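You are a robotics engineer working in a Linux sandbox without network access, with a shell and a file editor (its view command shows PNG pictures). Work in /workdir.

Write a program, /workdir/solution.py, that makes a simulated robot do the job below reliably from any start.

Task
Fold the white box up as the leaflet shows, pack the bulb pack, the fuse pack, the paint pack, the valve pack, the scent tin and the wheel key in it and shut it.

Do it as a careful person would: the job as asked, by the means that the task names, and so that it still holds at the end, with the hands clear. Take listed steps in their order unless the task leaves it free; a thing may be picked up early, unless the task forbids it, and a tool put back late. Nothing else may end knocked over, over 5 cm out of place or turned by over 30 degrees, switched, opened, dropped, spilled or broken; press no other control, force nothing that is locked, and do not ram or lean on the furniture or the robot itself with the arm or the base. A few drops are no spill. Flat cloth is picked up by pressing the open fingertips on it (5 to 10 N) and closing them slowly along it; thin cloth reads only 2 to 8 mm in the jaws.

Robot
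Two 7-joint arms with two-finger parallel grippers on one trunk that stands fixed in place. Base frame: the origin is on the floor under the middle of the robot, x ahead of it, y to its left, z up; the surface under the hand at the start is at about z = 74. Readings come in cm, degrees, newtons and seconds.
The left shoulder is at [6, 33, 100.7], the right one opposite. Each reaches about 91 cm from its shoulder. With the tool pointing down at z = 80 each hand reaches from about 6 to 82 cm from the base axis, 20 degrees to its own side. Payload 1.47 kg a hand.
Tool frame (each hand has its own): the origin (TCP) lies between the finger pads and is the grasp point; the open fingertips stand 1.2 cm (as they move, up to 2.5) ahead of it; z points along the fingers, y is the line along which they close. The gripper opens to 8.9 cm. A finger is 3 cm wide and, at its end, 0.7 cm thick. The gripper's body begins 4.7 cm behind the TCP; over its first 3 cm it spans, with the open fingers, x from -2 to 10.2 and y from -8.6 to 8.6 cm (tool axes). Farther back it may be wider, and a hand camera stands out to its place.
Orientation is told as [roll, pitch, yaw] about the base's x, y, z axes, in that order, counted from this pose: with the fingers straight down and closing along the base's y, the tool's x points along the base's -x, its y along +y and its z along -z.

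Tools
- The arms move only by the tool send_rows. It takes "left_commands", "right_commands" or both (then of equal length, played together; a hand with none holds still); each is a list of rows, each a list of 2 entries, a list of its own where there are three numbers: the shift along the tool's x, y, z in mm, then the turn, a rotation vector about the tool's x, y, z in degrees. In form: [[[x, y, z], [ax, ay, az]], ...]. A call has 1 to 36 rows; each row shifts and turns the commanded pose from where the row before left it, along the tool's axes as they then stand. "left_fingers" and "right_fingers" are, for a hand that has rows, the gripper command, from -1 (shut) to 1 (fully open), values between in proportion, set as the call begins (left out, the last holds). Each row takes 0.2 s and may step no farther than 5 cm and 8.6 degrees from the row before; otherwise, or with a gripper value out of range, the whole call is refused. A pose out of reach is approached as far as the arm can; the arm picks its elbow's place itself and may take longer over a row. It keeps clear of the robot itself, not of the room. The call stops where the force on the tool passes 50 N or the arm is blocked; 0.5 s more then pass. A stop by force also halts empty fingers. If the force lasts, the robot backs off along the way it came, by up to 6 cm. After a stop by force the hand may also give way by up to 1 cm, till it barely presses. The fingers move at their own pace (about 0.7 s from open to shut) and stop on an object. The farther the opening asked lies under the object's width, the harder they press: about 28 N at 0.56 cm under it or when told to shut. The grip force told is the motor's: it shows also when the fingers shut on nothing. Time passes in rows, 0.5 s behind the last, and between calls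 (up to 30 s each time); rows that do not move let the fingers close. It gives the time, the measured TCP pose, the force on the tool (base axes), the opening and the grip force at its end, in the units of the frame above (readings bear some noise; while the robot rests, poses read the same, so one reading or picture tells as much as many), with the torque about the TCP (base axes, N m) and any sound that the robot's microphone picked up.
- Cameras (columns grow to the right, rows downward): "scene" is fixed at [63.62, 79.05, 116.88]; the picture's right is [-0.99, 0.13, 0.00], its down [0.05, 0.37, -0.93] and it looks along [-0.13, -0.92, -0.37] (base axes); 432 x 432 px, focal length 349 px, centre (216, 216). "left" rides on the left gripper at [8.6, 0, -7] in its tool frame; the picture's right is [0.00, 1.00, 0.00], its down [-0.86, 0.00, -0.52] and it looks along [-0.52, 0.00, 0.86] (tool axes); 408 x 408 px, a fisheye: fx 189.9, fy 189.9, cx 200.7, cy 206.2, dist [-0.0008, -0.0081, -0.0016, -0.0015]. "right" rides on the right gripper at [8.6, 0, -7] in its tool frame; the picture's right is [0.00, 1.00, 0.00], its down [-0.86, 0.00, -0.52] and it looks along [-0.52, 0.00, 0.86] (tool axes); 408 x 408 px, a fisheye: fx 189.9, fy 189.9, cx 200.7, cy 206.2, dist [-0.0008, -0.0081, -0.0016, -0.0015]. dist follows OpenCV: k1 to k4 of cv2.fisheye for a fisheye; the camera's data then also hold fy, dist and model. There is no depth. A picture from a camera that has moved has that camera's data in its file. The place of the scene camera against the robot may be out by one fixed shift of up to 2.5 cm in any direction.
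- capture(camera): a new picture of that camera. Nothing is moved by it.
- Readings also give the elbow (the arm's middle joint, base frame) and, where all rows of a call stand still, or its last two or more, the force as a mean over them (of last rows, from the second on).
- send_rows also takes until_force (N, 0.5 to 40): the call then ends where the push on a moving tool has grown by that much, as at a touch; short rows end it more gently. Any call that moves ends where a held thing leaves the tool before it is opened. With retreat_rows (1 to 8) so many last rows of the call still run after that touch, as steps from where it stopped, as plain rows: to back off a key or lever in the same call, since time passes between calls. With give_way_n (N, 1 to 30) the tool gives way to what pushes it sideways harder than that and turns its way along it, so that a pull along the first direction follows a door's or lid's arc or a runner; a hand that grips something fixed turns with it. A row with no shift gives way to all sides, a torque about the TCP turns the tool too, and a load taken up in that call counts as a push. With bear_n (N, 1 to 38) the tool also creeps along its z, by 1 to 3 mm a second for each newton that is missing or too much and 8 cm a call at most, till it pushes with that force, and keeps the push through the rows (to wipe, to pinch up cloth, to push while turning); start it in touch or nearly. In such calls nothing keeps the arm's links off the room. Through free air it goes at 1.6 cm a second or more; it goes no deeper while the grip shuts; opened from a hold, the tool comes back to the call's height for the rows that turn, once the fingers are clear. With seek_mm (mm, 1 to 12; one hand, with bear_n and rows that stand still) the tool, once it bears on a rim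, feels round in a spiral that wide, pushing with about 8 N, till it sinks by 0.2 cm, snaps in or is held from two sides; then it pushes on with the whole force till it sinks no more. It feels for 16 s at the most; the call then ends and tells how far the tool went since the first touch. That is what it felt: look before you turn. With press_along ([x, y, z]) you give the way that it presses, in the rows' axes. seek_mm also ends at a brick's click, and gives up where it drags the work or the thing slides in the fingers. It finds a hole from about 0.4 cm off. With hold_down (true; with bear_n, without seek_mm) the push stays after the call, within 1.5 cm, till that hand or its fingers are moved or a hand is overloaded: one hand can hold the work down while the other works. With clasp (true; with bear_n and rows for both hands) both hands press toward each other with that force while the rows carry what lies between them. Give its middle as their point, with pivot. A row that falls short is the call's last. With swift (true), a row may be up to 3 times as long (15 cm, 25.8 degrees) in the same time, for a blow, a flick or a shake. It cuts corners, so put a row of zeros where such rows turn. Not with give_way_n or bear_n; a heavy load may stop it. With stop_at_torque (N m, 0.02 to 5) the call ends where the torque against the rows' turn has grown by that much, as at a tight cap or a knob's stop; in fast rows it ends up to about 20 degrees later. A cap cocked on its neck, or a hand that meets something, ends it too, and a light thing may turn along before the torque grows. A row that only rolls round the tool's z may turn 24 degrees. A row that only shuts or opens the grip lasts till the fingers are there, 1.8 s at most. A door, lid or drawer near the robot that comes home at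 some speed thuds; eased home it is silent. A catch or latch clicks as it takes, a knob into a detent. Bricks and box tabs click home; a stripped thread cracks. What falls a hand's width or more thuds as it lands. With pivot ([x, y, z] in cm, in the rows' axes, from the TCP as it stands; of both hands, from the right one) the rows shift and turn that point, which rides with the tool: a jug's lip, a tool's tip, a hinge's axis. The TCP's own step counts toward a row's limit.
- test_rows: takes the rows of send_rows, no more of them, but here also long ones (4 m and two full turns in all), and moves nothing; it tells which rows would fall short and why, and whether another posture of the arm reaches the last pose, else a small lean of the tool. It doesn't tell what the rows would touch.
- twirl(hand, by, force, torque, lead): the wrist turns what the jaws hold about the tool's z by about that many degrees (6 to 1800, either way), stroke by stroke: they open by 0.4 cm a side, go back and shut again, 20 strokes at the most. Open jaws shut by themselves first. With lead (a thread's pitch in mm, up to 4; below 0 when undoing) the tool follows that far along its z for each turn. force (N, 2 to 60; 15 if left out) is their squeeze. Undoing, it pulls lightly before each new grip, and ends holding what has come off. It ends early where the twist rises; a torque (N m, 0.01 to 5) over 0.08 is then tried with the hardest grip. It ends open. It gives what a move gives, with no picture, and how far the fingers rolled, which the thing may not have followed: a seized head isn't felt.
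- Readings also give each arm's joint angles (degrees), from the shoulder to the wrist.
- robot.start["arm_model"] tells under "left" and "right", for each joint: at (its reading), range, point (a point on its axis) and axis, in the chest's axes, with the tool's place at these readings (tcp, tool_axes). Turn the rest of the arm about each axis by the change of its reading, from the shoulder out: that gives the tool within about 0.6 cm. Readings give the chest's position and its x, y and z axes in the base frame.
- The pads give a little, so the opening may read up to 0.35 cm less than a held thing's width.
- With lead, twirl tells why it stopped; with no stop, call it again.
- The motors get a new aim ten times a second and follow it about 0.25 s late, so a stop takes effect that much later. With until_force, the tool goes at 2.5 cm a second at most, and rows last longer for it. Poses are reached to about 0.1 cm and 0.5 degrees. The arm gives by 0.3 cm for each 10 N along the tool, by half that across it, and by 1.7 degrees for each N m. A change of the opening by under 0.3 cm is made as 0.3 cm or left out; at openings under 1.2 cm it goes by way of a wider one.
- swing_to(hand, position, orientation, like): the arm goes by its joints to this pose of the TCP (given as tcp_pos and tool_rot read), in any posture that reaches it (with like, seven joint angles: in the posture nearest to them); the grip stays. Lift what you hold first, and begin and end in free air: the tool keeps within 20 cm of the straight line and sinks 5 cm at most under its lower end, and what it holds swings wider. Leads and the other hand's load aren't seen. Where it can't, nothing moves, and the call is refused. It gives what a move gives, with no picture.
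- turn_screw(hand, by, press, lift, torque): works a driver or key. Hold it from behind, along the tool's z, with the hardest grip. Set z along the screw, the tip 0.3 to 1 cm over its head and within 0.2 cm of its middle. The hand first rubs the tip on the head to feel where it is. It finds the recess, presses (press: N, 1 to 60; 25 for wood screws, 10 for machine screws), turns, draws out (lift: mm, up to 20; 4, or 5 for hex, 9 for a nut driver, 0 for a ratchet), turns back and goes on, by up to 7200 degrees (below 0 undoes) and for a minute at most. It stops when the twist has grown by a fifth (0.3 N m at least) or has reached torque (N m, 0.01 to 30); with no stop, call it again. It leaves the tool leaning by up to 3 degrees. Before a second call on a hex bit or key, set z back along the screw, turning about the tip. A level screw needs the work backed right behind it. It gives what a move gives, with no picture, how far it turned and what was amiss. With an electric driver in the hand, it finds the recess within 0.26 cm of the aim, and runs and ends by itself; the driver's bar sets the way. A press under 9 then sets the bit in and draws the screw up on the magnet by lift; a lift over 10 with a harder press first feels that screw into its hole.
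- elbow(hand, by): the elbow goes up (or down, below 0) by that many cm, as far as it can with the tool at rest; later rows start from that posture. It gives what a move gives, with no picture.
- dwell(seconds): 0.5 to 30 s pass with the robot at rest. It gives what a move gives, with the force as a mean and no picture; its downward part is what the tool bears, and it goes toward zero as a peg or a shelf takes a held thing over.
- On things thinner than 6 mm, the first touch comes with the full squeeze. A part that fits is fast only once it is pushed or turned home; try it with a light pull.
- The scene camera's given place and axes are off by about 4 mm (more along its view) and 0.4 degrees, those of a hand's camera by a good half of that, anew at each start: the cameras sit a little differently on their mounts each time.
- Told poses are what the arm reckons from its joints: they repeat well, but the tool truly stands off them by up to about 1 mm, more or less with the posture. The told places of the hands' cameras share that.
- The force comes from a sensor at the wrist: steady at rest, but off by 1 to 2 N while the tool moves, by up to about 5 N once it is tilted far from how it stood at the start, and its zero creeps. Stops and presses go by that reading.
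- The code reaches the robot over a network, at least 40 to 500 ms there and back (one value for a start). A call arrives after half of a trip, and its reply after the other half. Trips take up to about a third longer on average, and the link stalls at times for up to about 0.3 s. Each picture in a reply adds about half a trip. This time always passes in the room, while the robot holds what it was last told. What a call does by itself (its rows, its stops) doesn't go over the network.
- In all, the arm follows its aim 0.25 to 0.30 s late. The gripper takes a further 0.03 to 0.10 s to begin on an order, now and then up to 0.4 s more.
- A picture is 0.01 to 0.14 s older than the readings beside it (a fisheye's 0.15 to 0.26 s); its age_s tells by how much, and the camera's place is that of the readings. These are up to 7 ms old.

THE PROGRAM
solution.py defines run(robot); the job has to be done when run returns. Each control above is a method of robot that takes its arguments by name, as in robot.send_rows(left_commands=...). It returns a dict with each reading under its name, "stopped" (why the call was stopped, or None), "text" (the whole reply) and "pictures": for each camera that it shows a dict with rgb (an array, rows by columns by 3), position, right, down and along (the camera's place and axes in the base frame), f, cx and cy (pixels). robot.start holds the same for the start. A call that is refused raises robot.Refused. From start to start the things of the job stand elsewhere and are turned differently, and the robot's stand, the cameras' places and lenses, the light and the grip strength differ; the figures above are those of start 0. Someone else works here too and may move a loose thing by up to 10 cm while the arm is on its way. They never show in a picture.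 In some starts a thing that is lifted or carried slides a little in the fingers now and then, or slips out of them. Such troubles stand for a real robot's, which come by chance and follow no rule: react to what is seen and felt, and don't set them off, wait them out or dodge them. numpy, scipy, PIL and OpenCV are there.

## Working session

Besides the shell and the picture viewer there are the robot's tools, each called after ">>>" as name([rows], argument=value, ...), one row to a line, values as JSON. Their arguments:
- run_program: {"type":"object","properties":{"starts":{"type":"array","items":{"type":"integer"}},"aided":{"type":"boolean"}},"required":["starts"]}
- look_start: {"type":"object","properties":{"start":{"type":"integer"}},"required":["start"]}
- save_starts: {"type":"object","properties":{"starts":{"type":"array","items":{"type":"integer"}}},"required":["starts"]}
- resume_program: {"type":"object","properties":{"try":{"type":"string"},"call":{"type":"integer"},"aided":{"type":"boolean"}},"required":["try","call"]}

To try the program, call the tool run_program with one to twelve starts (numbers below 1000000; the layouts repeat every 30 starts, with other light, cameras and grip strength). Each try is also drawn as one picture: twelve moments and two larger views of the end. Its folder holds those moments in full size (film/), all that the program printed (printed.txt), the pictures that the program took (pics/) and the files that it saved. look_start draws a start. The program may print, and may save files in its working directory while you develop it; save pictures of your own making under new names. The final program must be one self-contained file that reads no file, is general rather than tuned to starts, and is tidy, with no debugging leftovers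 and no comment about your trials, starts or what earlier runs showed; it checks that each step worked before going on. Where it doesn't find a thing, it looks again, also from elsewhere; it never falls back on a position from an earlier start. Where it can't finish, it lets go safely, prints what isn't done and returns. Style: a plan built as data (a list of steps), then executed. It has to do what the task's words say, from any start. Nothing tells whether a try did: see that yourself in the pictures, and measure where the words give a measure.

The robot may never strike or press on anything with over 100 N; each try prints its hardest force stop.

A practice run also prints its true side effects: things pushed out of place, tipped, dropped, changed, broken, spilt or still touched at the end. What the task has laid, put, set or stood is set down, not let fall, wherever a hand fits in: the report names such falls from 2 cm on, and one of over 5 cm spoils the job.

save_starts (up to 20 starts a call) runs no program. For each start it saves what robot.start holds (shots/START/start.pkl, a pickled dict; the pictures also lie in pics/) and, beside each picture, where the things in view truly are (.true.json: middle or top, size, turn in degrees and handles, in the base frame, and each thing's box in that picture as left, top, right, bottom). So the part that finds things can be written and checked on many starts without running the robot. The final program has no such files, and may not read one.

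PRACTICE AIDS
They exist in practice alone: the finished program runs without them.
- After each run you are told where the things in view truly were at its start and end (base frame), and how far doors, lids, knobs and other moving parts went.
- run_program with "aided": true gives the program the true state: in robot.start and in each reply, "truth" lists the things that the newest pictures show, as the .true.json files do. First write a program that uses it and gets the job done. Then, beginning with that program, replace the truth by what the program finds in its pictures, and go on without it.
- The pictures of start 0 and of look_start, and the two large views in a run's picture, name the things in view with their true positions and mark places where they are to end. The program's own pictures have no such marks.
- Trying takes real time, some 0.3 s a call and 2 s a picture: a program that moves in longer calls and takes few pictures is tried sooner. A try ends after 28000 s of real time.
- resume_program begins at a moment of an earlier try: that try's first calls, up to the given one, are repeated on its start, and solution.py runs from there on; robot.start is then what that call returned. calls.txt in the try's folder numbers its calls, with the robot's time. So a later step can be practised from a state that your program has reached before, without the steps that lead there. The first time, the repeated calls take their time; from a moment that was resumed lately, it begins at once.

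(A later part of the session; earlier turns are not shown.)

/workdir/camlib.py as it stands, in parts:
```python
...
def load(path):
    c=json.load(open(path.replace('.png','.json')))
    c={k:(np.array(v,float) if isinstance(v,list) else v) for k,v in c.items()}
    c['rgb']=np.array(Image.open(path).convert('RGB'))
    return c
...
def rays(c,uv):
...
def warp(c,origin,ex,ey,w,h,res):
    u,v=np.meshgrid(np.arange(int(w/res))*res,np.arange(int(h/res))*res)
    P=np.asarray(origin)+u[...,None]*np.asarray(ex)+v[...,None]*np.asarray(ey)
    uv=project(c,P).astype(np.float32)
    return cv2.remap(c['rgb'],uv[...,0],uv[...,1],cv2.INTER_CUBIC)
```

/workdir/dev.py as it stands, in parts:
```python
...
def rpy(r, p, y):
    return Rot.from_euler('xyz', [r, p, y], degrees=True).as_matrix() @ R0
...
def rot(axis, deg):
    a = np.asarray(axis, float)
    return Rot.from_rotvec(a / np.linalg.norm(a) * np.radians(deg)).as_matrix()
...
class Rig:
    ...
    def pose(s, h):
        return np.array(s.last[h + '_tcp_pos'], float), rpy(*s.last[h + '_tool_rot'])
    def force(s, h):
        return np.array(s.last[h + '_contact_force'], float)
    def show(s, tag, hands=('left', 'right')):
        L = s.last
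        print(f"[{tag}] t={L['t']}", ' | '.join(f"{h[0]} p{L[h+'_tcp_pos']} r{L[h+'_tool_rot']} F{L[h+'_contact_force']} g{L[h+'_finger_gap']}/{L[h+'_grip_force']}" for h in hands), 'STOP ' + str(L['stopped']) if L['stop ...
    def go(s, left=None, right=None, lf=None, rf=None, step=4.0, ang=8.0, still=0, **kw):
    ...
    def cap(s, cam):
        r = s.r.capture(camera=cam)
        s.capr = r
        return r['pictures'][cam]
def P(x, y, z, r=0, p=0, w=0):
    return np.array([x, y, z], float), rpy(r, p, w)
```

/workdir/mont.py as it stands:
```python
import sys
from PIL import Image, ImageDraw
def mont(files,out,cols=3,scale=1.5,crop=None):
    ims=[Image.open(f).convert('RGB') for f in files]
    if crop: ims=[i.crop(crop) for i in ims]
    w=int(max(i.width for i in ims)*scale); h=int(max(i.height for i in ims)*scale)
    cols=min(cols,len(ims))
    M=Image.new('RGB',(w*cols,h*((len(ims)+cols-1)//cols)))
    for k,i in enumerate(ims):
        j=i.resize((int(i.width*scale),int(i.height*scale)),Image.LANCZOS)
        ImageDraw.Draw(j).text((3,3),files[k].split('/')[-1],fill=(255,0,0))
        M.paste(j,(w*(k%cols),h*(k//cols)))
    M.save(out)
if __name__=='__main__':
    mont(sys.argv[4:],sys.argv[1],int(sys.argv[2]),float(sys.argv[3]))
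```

View /workdir/tmp/a.png

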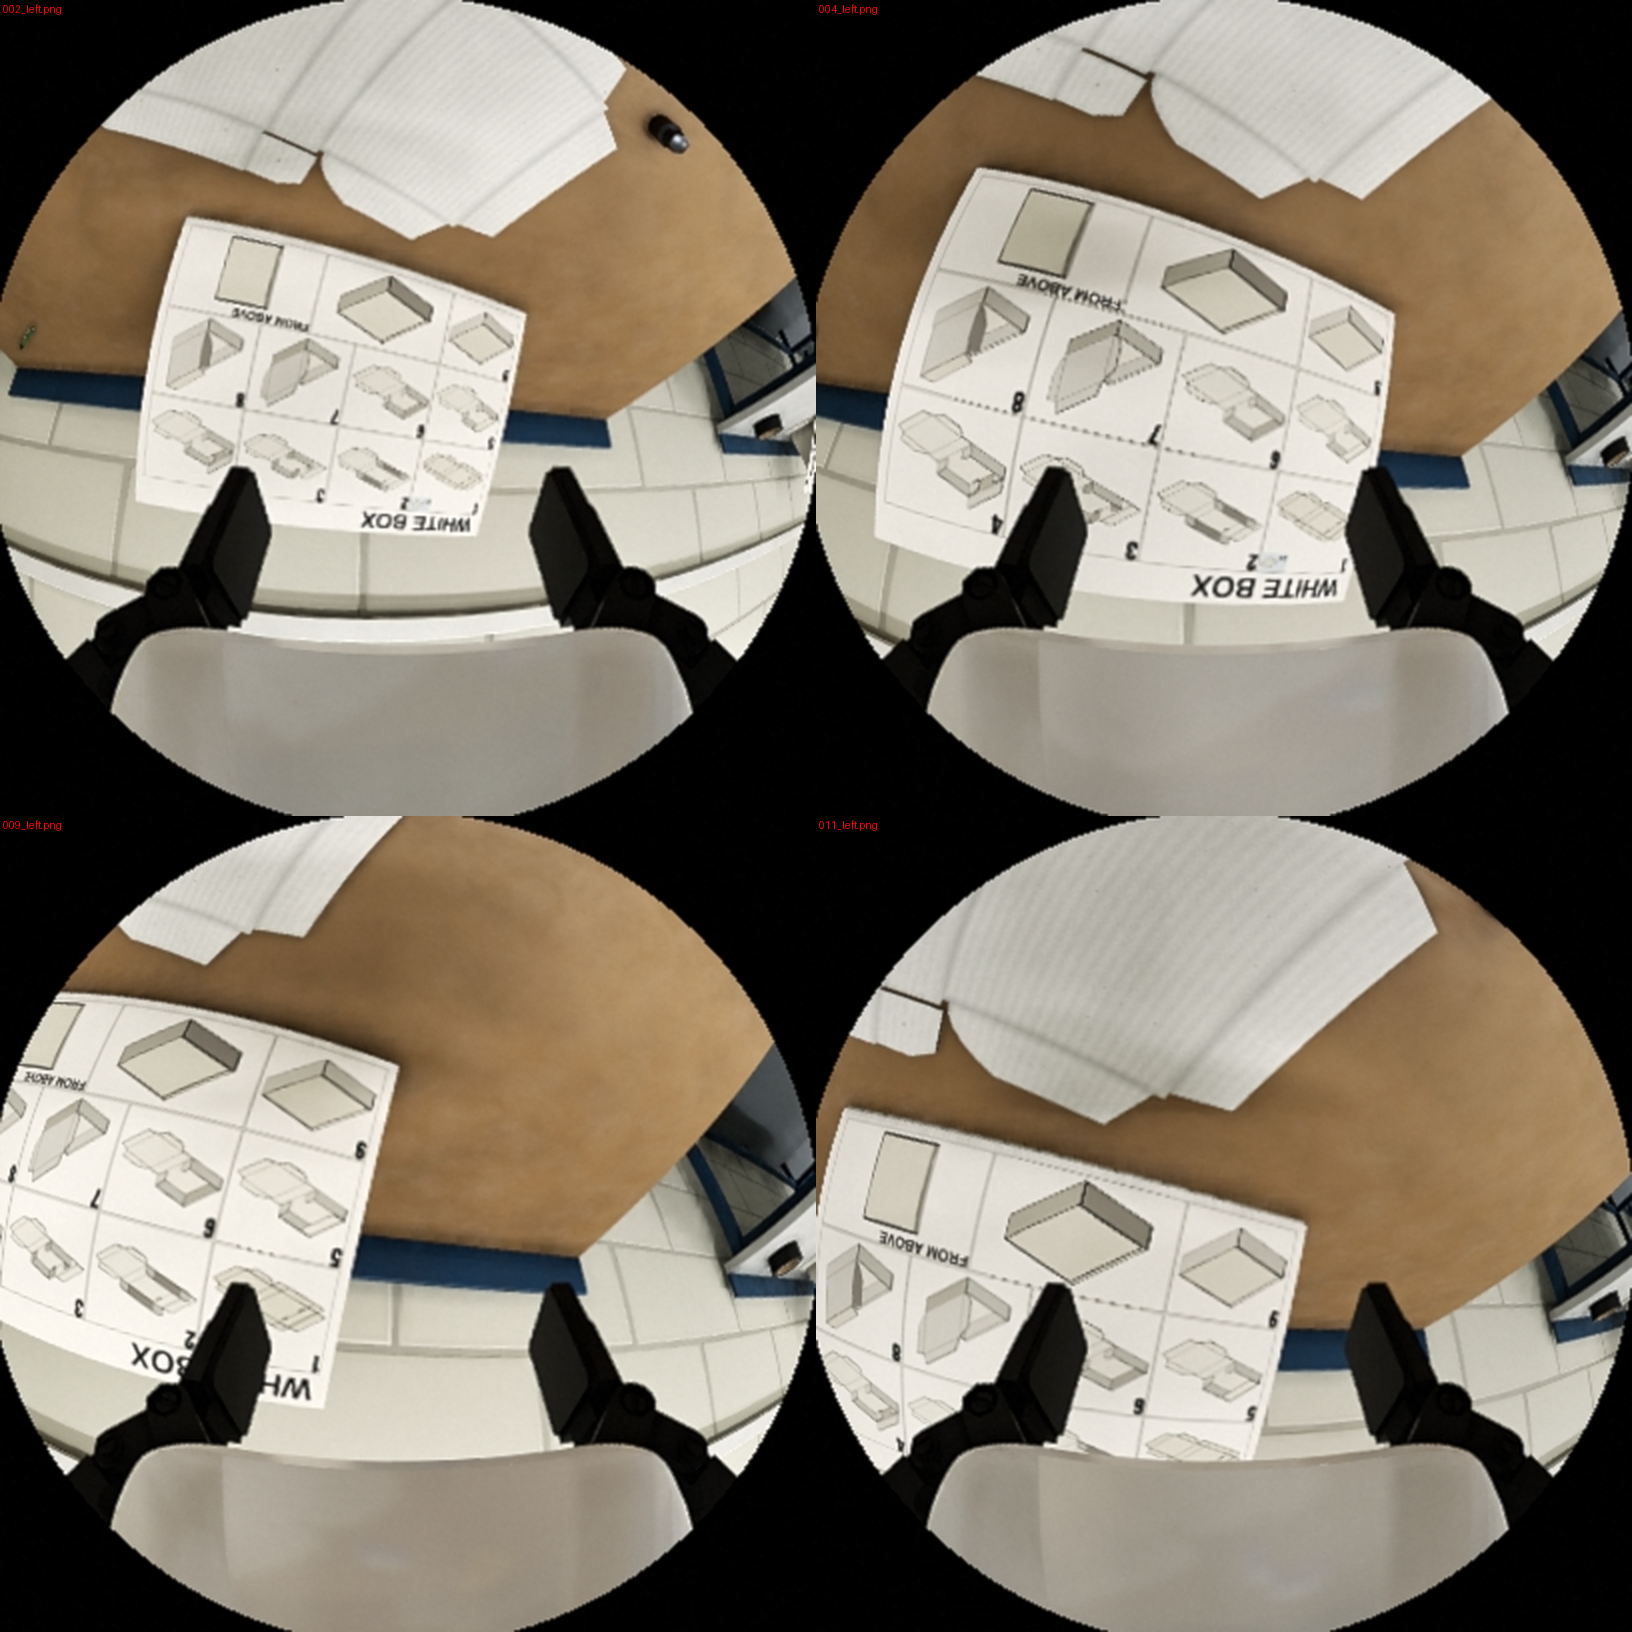

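```bash
cd /workdir; cat > t.py <<'EOF'
from camlib import *
c=load('runs/003_start0/pics/004_left.png'); d=load('runs/003_start0/pics/002_left.png')
def tri(a,ua,b,ub):
    r1=rays(a,np.array(ua)); r2=rays(b,np.array(ub))
    t=np.linalg.lstsq(np.c_[r1,-r2],b['position']-a['position'],rcond=None)[0]
    return (a['position']+t[0]*r1+b['position']+t[1]*r2)/2
A=[(187,217),(526,314),(476,536),(136,500)]; B=[(978-816,168),(1394-816,314),(1344-816,601),(875-816,538)]
Q=[tri(d,np.array(a)/2,c,np.array(b)/2) for a,b in zip(A,B)]
print(np.round(Q,1))
ex=Q[3]-Q[2]; w=np.linalg.norm(ex); ex/=w; ey=Q[1]-Q[2]; h=np.linalg.norm(ey); ey/=h
Image.fromarray(warp(c,Q[2],ex,ey,w,h,0.03)).save('tmp/a.png')
ims=[]
a=np.radians(-25); ex=np.array([np.cos(a),np.sin(a),0]); ey=np.array([-np.sin(a),np.cos(a),0])
for n in ['014','016','018']:
    c=load(f'runs/003_start0/pics/{n}_left.png')
    ims.append(warp(c,np.array([56.6,-8.9,74.3])-ex*18-ey*21,ey,ex,56,36,0.04))
    Image.fromarray(ims[-1]).save(f'tmp/b{n}.png')
EOF
python3 t.py
```

```text
[[ 79.3 -15.   73.9]
 [ 88.4  26.   74.2]
 [100.6  21.6 100.4]
 [ 93.7 -18.1 100.2]]
```

View /workdir/tmp/a.png

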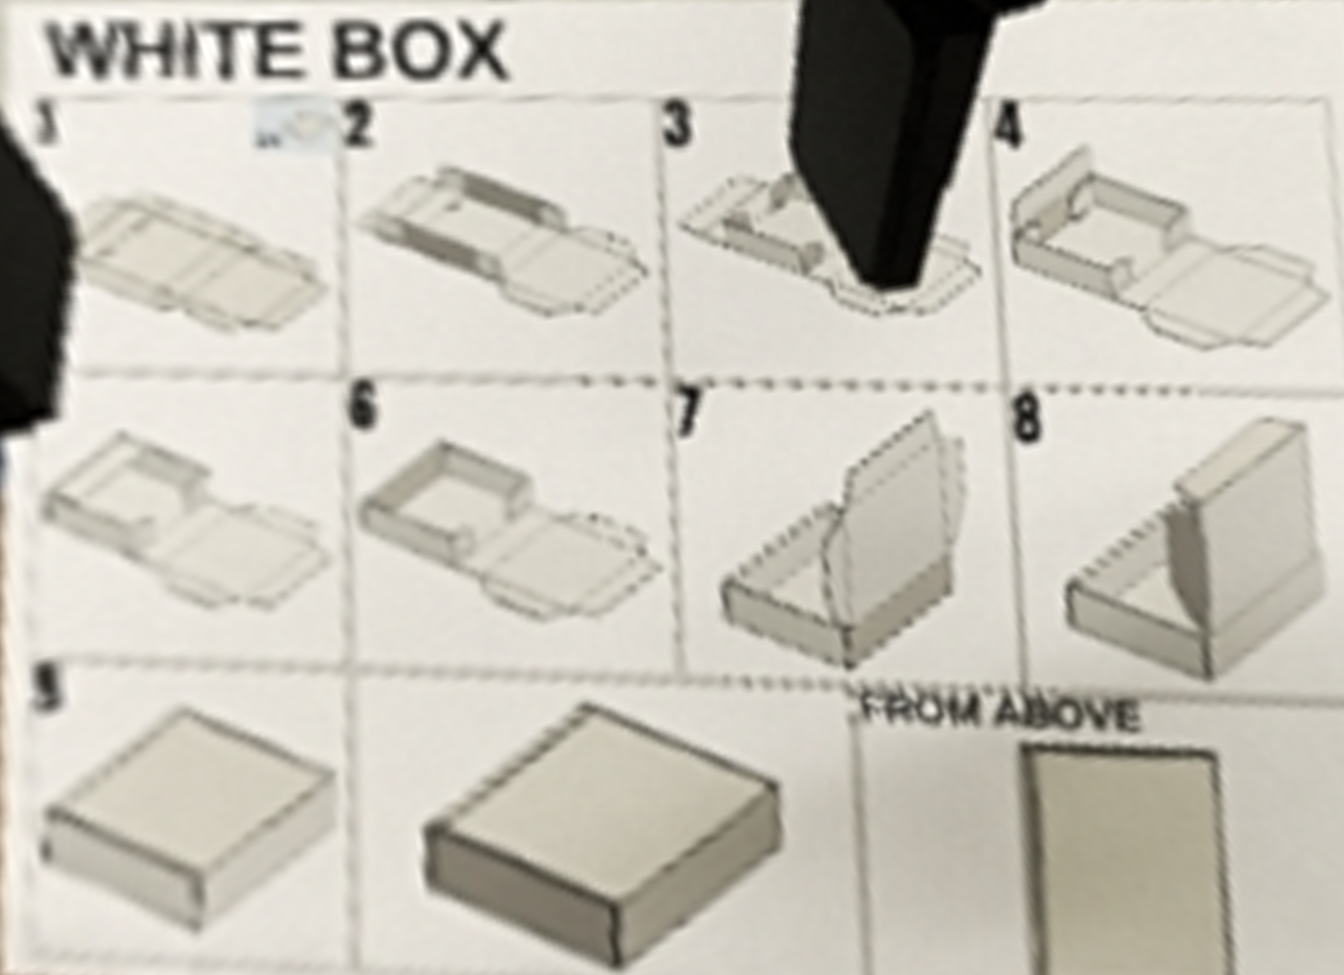

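View /workdir/tmp/b016.png

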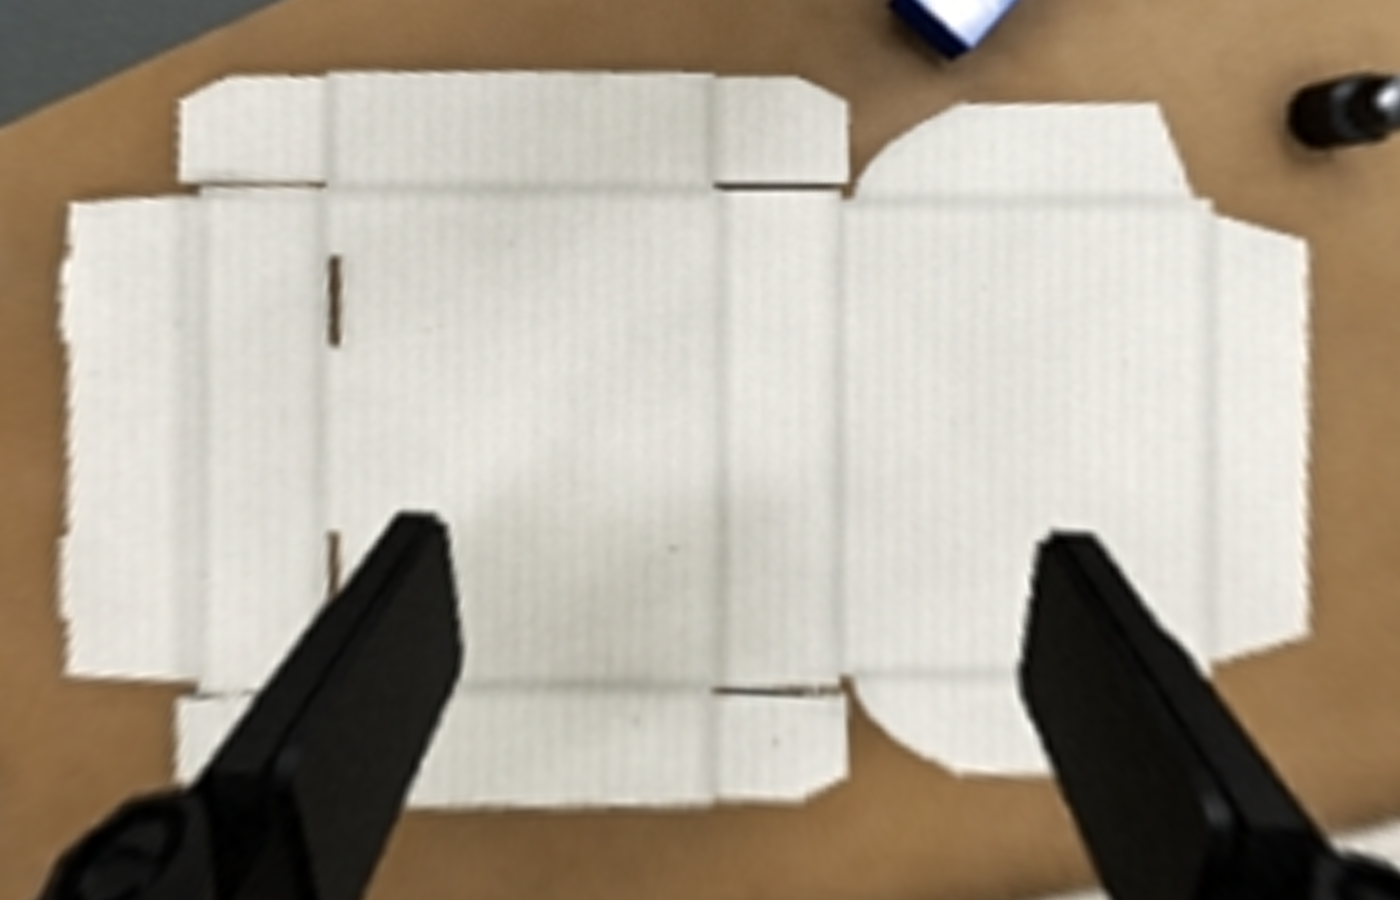

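```bash
cd /workdir; python3 -c "
from PIL import Image
print(Image.open('runs/003_start0/film.png').size, Image.open('runs/003_start0/film/05_26s.png').size)
from mont import mont
mont(['runs/003_start0/pics/%s_scene.png'%n for n in ['033','035','037']],'tmp/a.png',3,3,crop=(100,0,320,300))
"; grep -n -i "short\|reach" runs/003_start0/printed.txt | head
```

```text
(1280, 1000) (640, 400)
```

View /workdir/tmp/a.png

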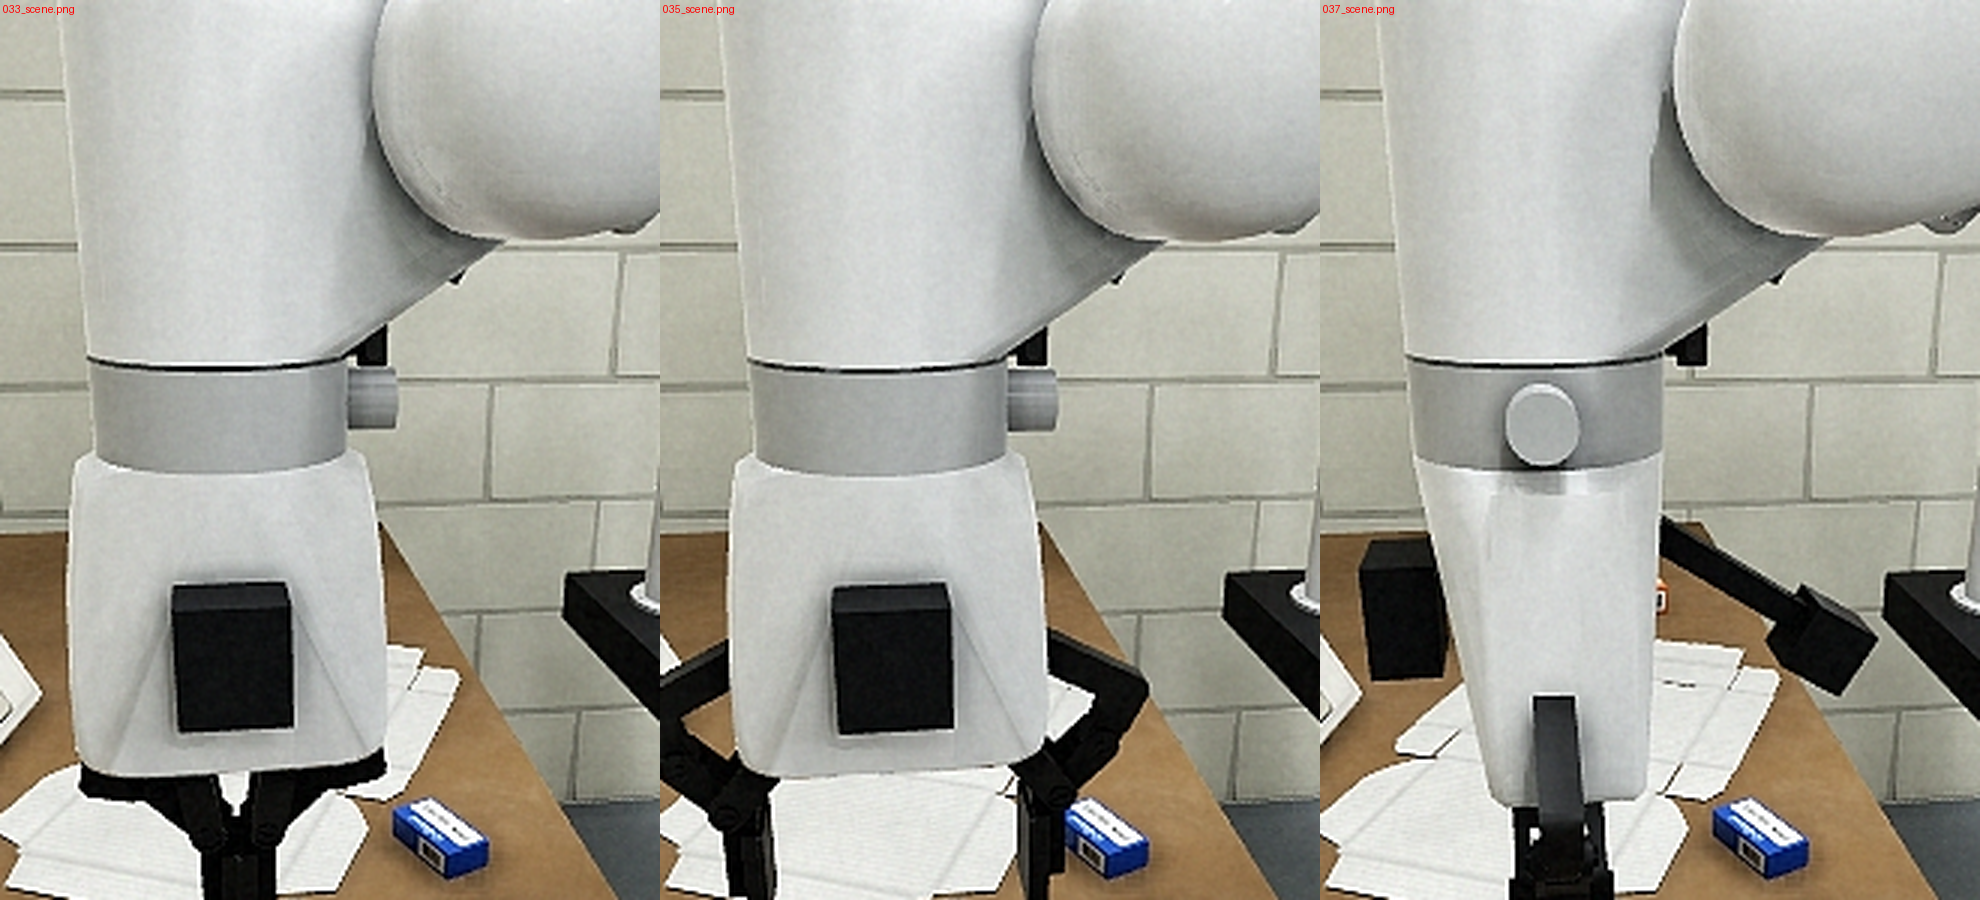

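View /workdir/runs/003_start0/film.png

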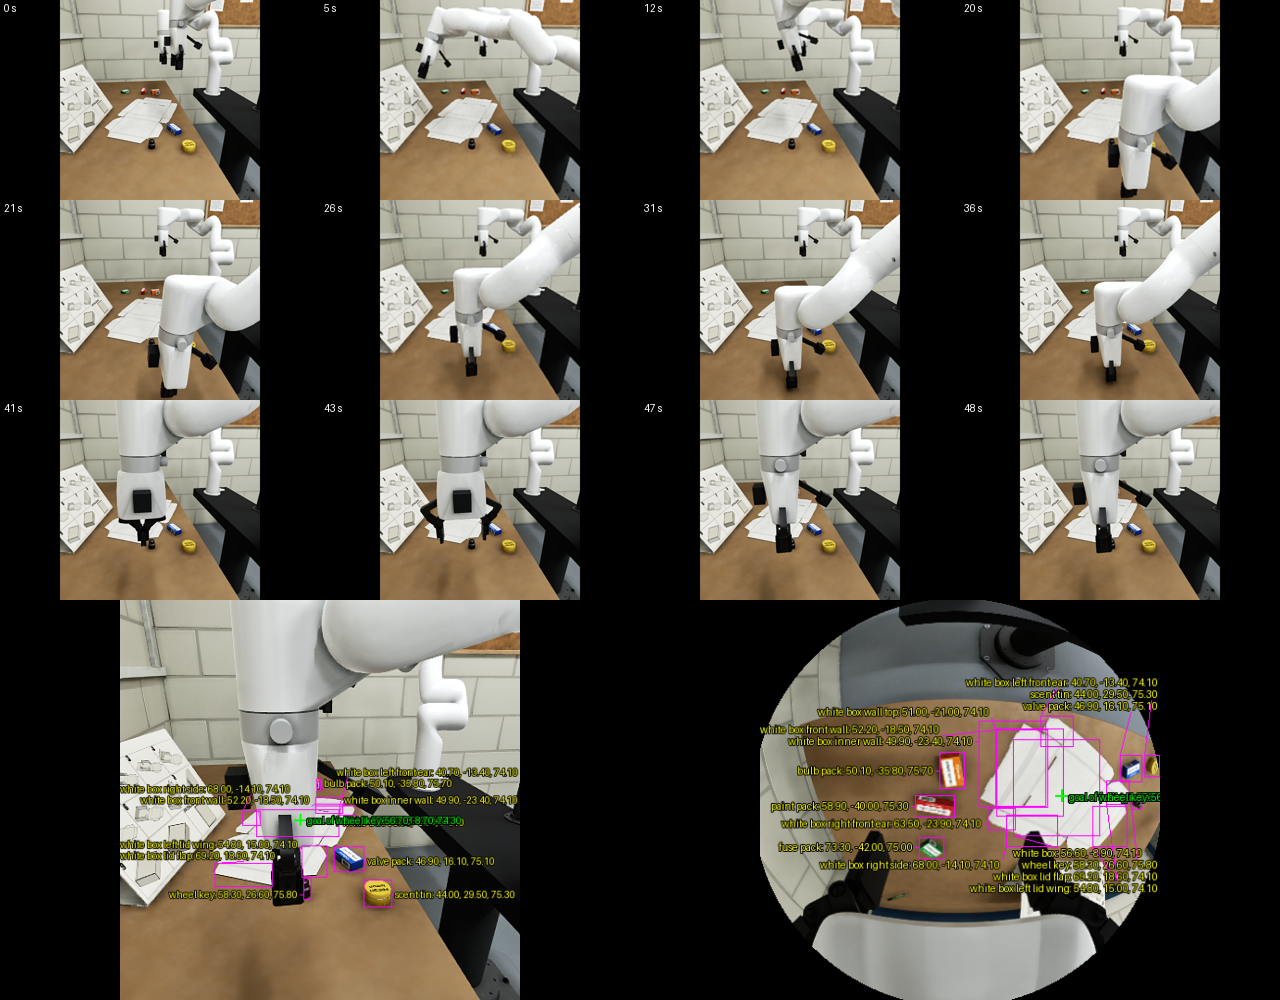

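```bash
cd /workdir; cat >> dev.py <<'EOF'
SHORT={'inner wall':'IW','wall top':'WT','front wall':'FW','left front ear':'LFE','left back ear':'LBE','left lid wing':'LW','right front ear':'RFE','right back ear':'RBE','right lid wing':'RW','left side':'LS','right side':'RS','lid flap':'FL','lid':'LID','back wall':'BW'}
def truth(r):
    return {t['name']: t for t in r.get('truth', [])}
def angles(r):
    T = truth(r); b = T.get('white box')
    return (f"box{b['centre']} y{b['yaw']} t{b['tilt']} " if b else '') + ' '.join(f"{v}={T['white box '+k]['now']:.0f}" for k, v in SHORT.items() if 'white box ' + k in T)
def tail(r):
    L = r['text'].split('\n'); i = [k for k, l in enumerate(L) if l.startswith('chest axes')]
    return ' / '.join(L[i[0] + 1:]) if i else ''
EOF
cat > e2.py <<'EOF'
def run(robot):
    g = Rig(robot)
    print(angles(robot.start))
    # finger shape
    g.go(left=P(61,52,104,0,0,90), lf=-1); g.cap('scene')
    g.go(left=P(61,52,104,0,0,90), lf=1, still=3); g.cap('scene')
    g.go(left=P(61,52,104,0,0,0), lf=-1); g.cap('scene')
    b = truth(robot.start)['white box']; c = np.array(b['centre']); c[2] = 74; B = rot([0,0,1], b['yaw'])
    def tip(u,v,w,R,ahead=2.55):
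        R = B @ R
        return c + B @ np.array([u,v,w]) - R[:,2]*ahead, R
    Rh = rot([1,0,0],-30) @ rpy(0,0,0)
    print(Rh[:,2])
    Rp = rpy(0,0,0)
    g.go(left=[P(55,15,100), tip(0,6,4,Rh)], right=[tip(-18,0,20,Rp)], lf=-1, rf=-1); g.show('a'); print(tail(g.last))
    g.go(left=[tip(0,6,1,Rh)])
    g.go(left=[tip(0,6,-1,Rh)], until_force=8, step=0.3); g.show('hold', ['left'])
    g.go(left=[], still=4, bear_n=15, hold_down=True, press_along=[float(x) for x in g.cmd['left'][1].T@np.array([0,0,-1.])]); g.show('hold', ['left']); print(tail(g.last))
    g.go(right=[tip(-17.3,0,1,Rp)]); g.show('b', ['right']); print(tail(g.last))
    g.go(right=[tip(-17.3,0,-1,Rp)], until_force=2, step=0.2); g.show('b', ['right'])
    z = g.pose('right')[0][2]-2.55-74+0.05
    g.go(right=[tip(-17.3,0,z,Rp)])
    g.go(right=[tip(-15.5,0,z,Rp)], until_force=2, step=0.1); g.show('b', ['right'])
    u0 = (B.T@(g.pose('right')[0]-c))[0]; print('u0', u0, 'z', z)
    for a in [5,10,15,20,30,40,50]:
        A=np.radians(a)
        g.go(right=[tip(u0+0.05+4.8*(1-np.cos(A)),0,z+4.8*np.sin(A),Rp)], step=0.2); g.cap('right')
        print(a, B.T@g.force('right'), B.T@g.force('left'), angles(g.capr))
    g.cap('scene')
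EOF
cat dev.py e2.py > solution.py
```

```text
(no output)
```

>>> run_program(starts=[28], aided=true)

```text
start 28: the program ran to its end; ended at 38 s after 29 calls; force stops 0; side effects: ws kit is still touched; picture: runs/004_start28/film.png
truly, at the start (base frame, cm): white box middle [57.4, -12.4, 74.1], turned 5.0 degrees; bulb pack middle [68.1, -48.5, 75.7], turned -125.0 degrees; white box inside top [57.4, -12.2, 74.3], turned 5.0 degrees; fuse pack middle [79.0, -26.8, 75.0], turned -150.0 degrees; paint pack middle [61.0, -44.0, 75.3], turned 77.0 degrees; valve pack middle [66.8, 36.3, 75.1], turned 30.0 degrees; scent tin middle [54.1, 28.3, 75.3], turned -149.0 degrees; wheel key middle [69.3, 25.7, 75.8], turned 4.0 degrees; white box left front ear middle [45.8, -24.2, 74.1], turned to -0.0 degrees (shut 90.0, open 0.0); white box front wall middle [58.3, -23.0, 74.1], turned to -0.0 degrees (shut 90.0, open 0.0); white box left side middle [44.8, -13.5, 74.1], turned to 0.0 degrees (shut 90.0, open 0.0); white box wall top middle [58.5, -25.7, 74.1], turned to -0.0 degrees (shut 90.0, open 0.0); white box inner wall middle [58.8, -28.4, 74.1], turned to -0.0 degrees (shut 90.0, open 0.0); white box left lid wing middle [44.0, 7.4, 74.1], turned to 0.0 degrees (shut 90.0, open 0.0); white box lid flap middle [54.7, 17.7, 74.1], turned to 0.0 degrees (shut 90.0, open 0.0); white box lid middle [55.5, 8.1, 74.1], turned to 0.0 degrees (shut 90.0, open 0.0)
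truly, at the end (base frame, cm): white box middle [57.5, -12.6, 74.1], turned 5.0 degrees; bulb pack middle [68.1, -48.5, 75.7], turned -125.0 degrees; white box inside top [57.5, -12.4, 74.3], turned 5.0 degrees; fuse pack middle [79.0, -26.8, 75.0], turned -150.0 degrees; paint pack middle [61.0, -44.0, 75.3], turned 77.0 degrees; valve pack middle [66.8, 36.3, 75.1], turned 30.0 degrees; scent tin middle [54.1, 28.3, 75.3], turned -149.0 degrees; wheel key middle [69.3, 25.7, 75.8], turned 4.0 degrees; white box back wall middle [56.6, -2.1, 74.2], turned to 0.0 degrees (shut 90.0, open 0.0); white box left side middle [45.0, -13.7, 74.2], turned to 0.0 degrees (shut 90.0, open 0.0); white box left back ear middle [44.1, -3.2, 74.2], turned to 0.0 degrees (shut 90.0, open 0.0); white box left front ear middle [46.0, -24.4, 74.2], turned to 0.0 degrees (shut 90.0, open 0.0); white box right back ear middle [69.1, -1.0, 74.2], turned to 0.0 degrees (shut 90.0, open 0.0); white box lid middle [55.7, 7.9, 74.2], turned to -0.0 degrees (shut 90.0, open 0.0); white box right side middle [70.0, -11.5, 74.2], turned to 0.0 degrees (shut 90.0, open 0.0); white box right lid wing middle [67.2, 9.2, 74.2], turned to 0.0 degrees (shut 90.0, open 0.0)
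truly, parts that move: white box left front ear turns from 90 (shut) to 0 (open) degrees: -0 at the start, -0 to -0 on the way, 0 at the end; white box front wall turns from 90 (shut) to 0 (open) degrees: -0 at the start, -0 to -0 on the way, -0 at the end; white box left side turns from 90 (shut) to 0 (open) degrees: 0 at the start, 0 to 0 on the way, 0 at the end; white box wall top turns from 90 (shut) to 0 (open) degrees: -0 at the start, -0 to -0 on the way, -0 at the end; white box inner wall turns from 90 (shut) to 0 (open) degrees: -0 at the start, -0 to -0 on the way, -0 at the end; white box left lid wing turns from 90 (shut) to 0 (open) degrees: 0 at the start, 0 to 0 on the way, 0 at the end; white box lid flap turns from 90 (shut) to 0 (open) degrees: 0 at the start, 0 to 0 on the way, 0 at the end; white box lid turns from 90 (shut) to 0 (open) degrees: 0 at the start, 0 to 0 on the way, -0 at the end
box[57.4, -12.4, 74.1] y5.0 t0 IW=-0 WT=-0 FW=-0 LFE=-0 LW=0 LS=0 FL=0 LID=0
[ 0.   -0.5  -0.87]
[a] t=14.8 l p[56.87, -5.03, 80.25] r[-30.0, 0.2, 4.8] F[0.0, -0.5, 0.0] g0.0/15.9 | r p[39.46, -14.0, 96.57] r[0.1, 0.1, 4.8] F[0.3, -0.1, -0.1] g0.0/16.0  

[hold] t=17.5 l p[56.95, -5.12, 76.61] r[-30.3, 0.0, 4.8] F[0.2, 0.1, 1.2] g0.0/16.6 STOP stopped in row 6 (left hand): the force on the tool changed by as much as was asked; the commanded pose now lies on the row's line, as far along as the tool got 
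[hold] t=19.0 l p[56.92, -5.12, 76.47] r[-30.6, -0.2, 4.8] F[-4.0, 4.0, 15.0] g0.0/16.3  

[b] t=20.9 r p[40.15, -13.89, 77.6] r[0.1, 0.2, 4.9] F[0.1, 0.1, 0.3] g0.0/16.1  

[b] t=23.1 r p[40.01, -13.85, 76.42] r[0.1, 0.1, 4.8] F[0.2, -0.1, 0.1] g0.0/16.5 STOP stopped in row 8 (right hand): the force on the tool changed by as much as was asked; the commanded pose now lies on the row's line, as far along as the tool got 
[b] t=26.4 r p[40.85, -13.87, 76.41] r[0.1, 0.1, 4.8] F[0.2, -0.1, 0.0] g0.0/16.6 STOP stopped in row 9 (right hand): the force on the tool changed by as much as was asked; the commanded pose now lies on the row's line, as far along as the tool got 
u0 -16.615141195257447 z -0.07999999999999545
5 [0.11 0.09 0.  ] [-1.42  3.24 14.6 ] box[57.5, -12.6, 74.1] y5.0 t0 LFE=0 LBE=0 RBE=0 RW=0 LS=0 RS=0 LID=-0 BW=0
10 [ 0.2  -0.02  0.  ] [-1.44  3.04 14.5 ] box[57.5, -12.6, 74.1] y5.0 t0 LFE=0 LBE=0 RBE=0 RW=0 LS=0 RS=0 LID=-0 BW=0
15 [0.12 0.19 0.  ] [-1.56  2.85 14.2 ] box[57.5, -12.6, 74.1] y5.0 t0 LFE=0 LBE=0 RBE=0 RW=0 LS=0 RS=0 LID=-0 BW=0
20 [ 0.13  0.29 -0.2 ] [-1.71  3.36 15.  ] box[57.5, -12.6, 74.1] y5.0 t0 LFE=0 LBE=0 RBE=0 RW=0 LS=0 RS=0 LID=-0 BW=0
30 [ 0.11  0.09 -0.2 ] [-1.57  2.75 14.2 ] box[57.5, -12.6, 74.1] y5.0 t0 LFE=0 LBE=0 RBE=0 RW=0 LS=0 RS=0 LID=-0 BW=0
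40 [ 0.22  0.18 -0.1 ] [-1.5   2.34 14.  ] box[57.5, -12.6, 74.1] y5.0 t0 LFE=0 LBE=0 RBE=0 RW=0 LS=0 RS=0 LID=-0 BW=0
50 [ 0.2  -0.02 -0.1 ] [-1.02  2.1  14.1 ] box[57.5, -12.6, 74.1] y5.0 t0 LFE=0 LBE=0 RBE=0 RW=0 LS=0 RS=0 LID=-0 BW=0
```

```bash
cd /workdir; ls runs/004_start28/pics/*.png; python3 -c "
from mont import mont
import glob
f=sorted(glob.glob('runs/004_start28/pics/*scene.png'))
mont(f[1:4],'tmp/a.png',3,3,crop=(110,30,310,230))
f=sorted(glob.glob('runs/004_start28/pics/*right.png'))
mont([f[1],f[4]],'tmp/b.png',3,2.5,crop=(60,100,340,340))
"
```

```text
runs/004_start28/pics/000_left.png
runs/004_start28/pics/000_right.png
runs/004_start28/pics/000_scene.png
runs/004_start28/pics/002_scene.png
runs/004_start28/pics/004_scene.png
runs/004_start28/pics/006_scene.png
runs/004_start28/pics/019_right.png
runs/004_start28/pics/021_right.png
runs/004_start28/pics/023_right.png
runs/004_start28/pics/026_right.png
runs/004_start28/pics/028_right.png
runs/004_start28/pics/030_right.png
runs/004_start28/pics/033_right.png
runs/004_start28/pics/034_scene.png
```

View /workdir/tmp/a.png

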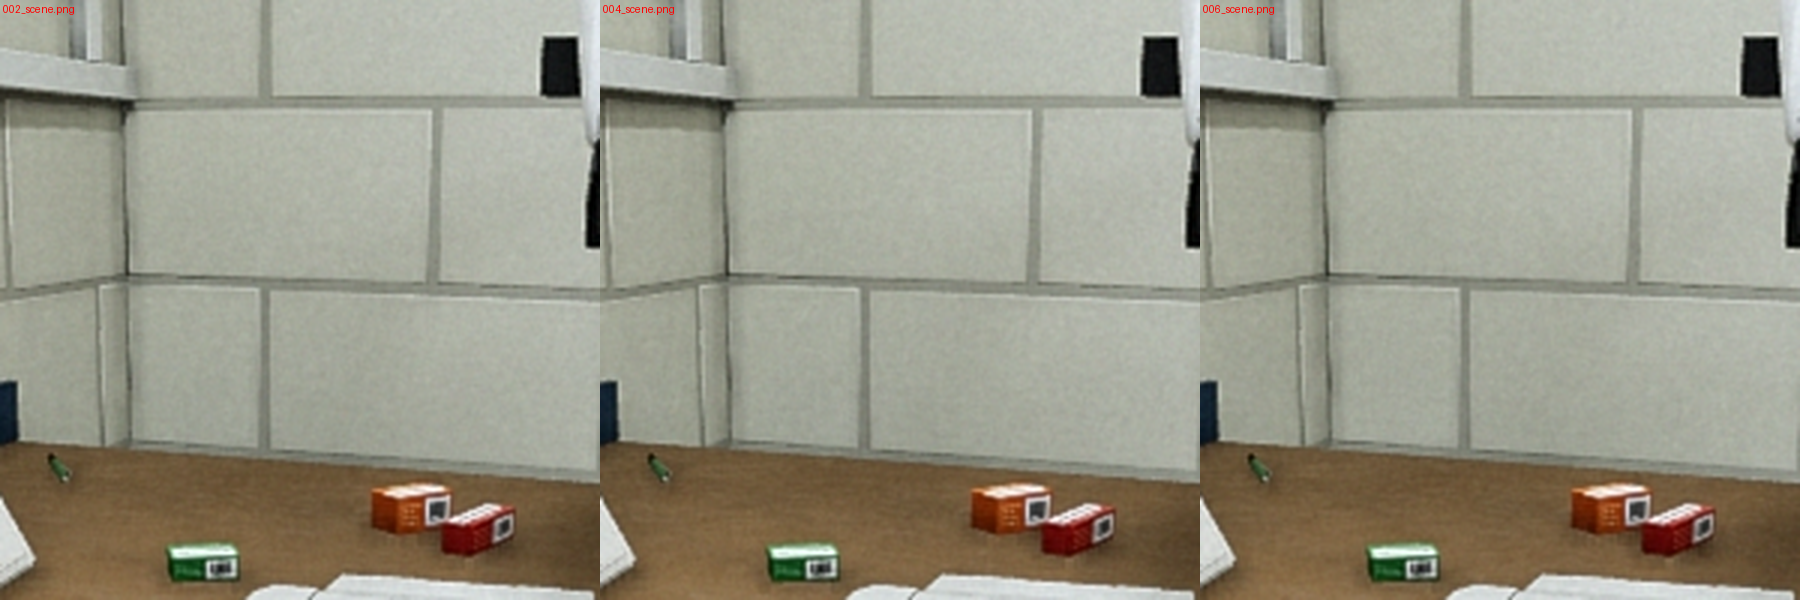

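View /workdir/tmp/b.png

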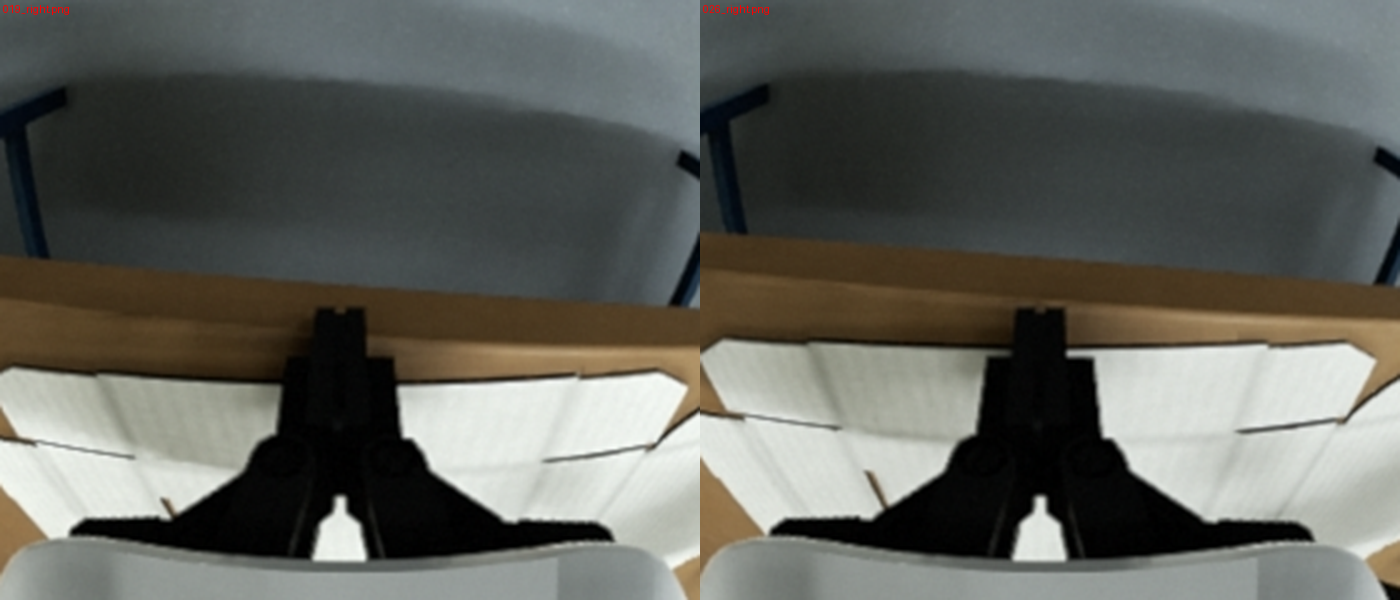

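```bash
cd /workdir; cat >> dev.py <<'EOF'
class Box:
    def __init__(s, r):
        b = truth(r)['white box']; s.c = np.array(b['centre']); s.c[2] = 74; s.B = rot([0,0,1], b['yaw'])
    def tip(s, u, v, w, R, ahead=2.5):
        R = s.B @ R
        return s.c + s.B @ np.array([u, v, w]) - R[:, 2] * ahead, R
    def loc(s, pose, ahead=2.5):
        return s.B.T @ (pose[0] + pose[1][:, 2] * ahead - s.c)
    def along(s, g, h, d):
        return [float(x) for x in g.cmd[h][1].T @ s.B @ np.array(d, float)]
EOF
cat > e2.py <<'EOF'
def run(robot):
    g = Rig(robot)
    g.go(left=P(61,54,105,0,0,90), lf=-1); g.cap('scene'); g.show('g',['left'])
    g.go(left=P(61,54,105,0,0,90), lf=1, still=3); g.cap('scene')
    g.go(left=P(61,54,105,0,0,0), lf=-1); g.cap('scene'); g.show('g',['left'])
    b = Box(robot.start); tip = b.tip; B=b.B
    Rh = rot([1,0,0],-30) @ rpy(0,0,0)
    Rp = rpy(0,0,0)
    g.go(left=[P(55,15,100), tip(-3,6,4,Rh)], right=[tip(-18,0,20,Rp)], lf=-1, rf=-1)
    g.go(left=[tip(-3,6,1,Rh)])
    g.go(left=[], still=8, bear_n=20, hold_down=True, press_along=b.along(g,'left',[0,0,-1])); g.show('hold', ['left']); print(tail(g.last))
    g.go(right=[tip(-17.3,-2,1,Rp)])
    g.go(right=[tip(-17.3,-2,-1,Rp)], until_force=2, step=0.2); print(b.loc(g.pose('right')))
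    z = b.loc(g.pose('right'))[2]+0.03
    g.go(right=[tip(-17.3,-2,z,Rp)])
    g.go(right=[tip(-15.5,-2,z,Rp)], until_force=2, step=0.1); print(b.loc(g.pose('right')))
    g.go(right=[], still=6, bear_n=6, press_along=b.along(g,'right',[1,0,0])); g.cap('right')
    print(b.loc(g.pose('right')), B.T@g.force('right'), B.T@g.force('left'), angles(g.capr))
    for a in [0.2,0.2,0.3,0.3,0.4,0.4,0.4]:
        p,R=g.cmd['right']
        g.go(right=[(p+[0,0,a],R)], step=0.1, bear_n=6, press_along=b.along(g,'right',[1,0,0])); g.cap('right')
        print(b.loc(g.pose('right')), B.T@g.force('right'), B.T@g.force('left'), angles(g.capr))
    g.cap('scene')
EOF
cat dev.py e2.py > solution.py
```

```text
(no output)
```

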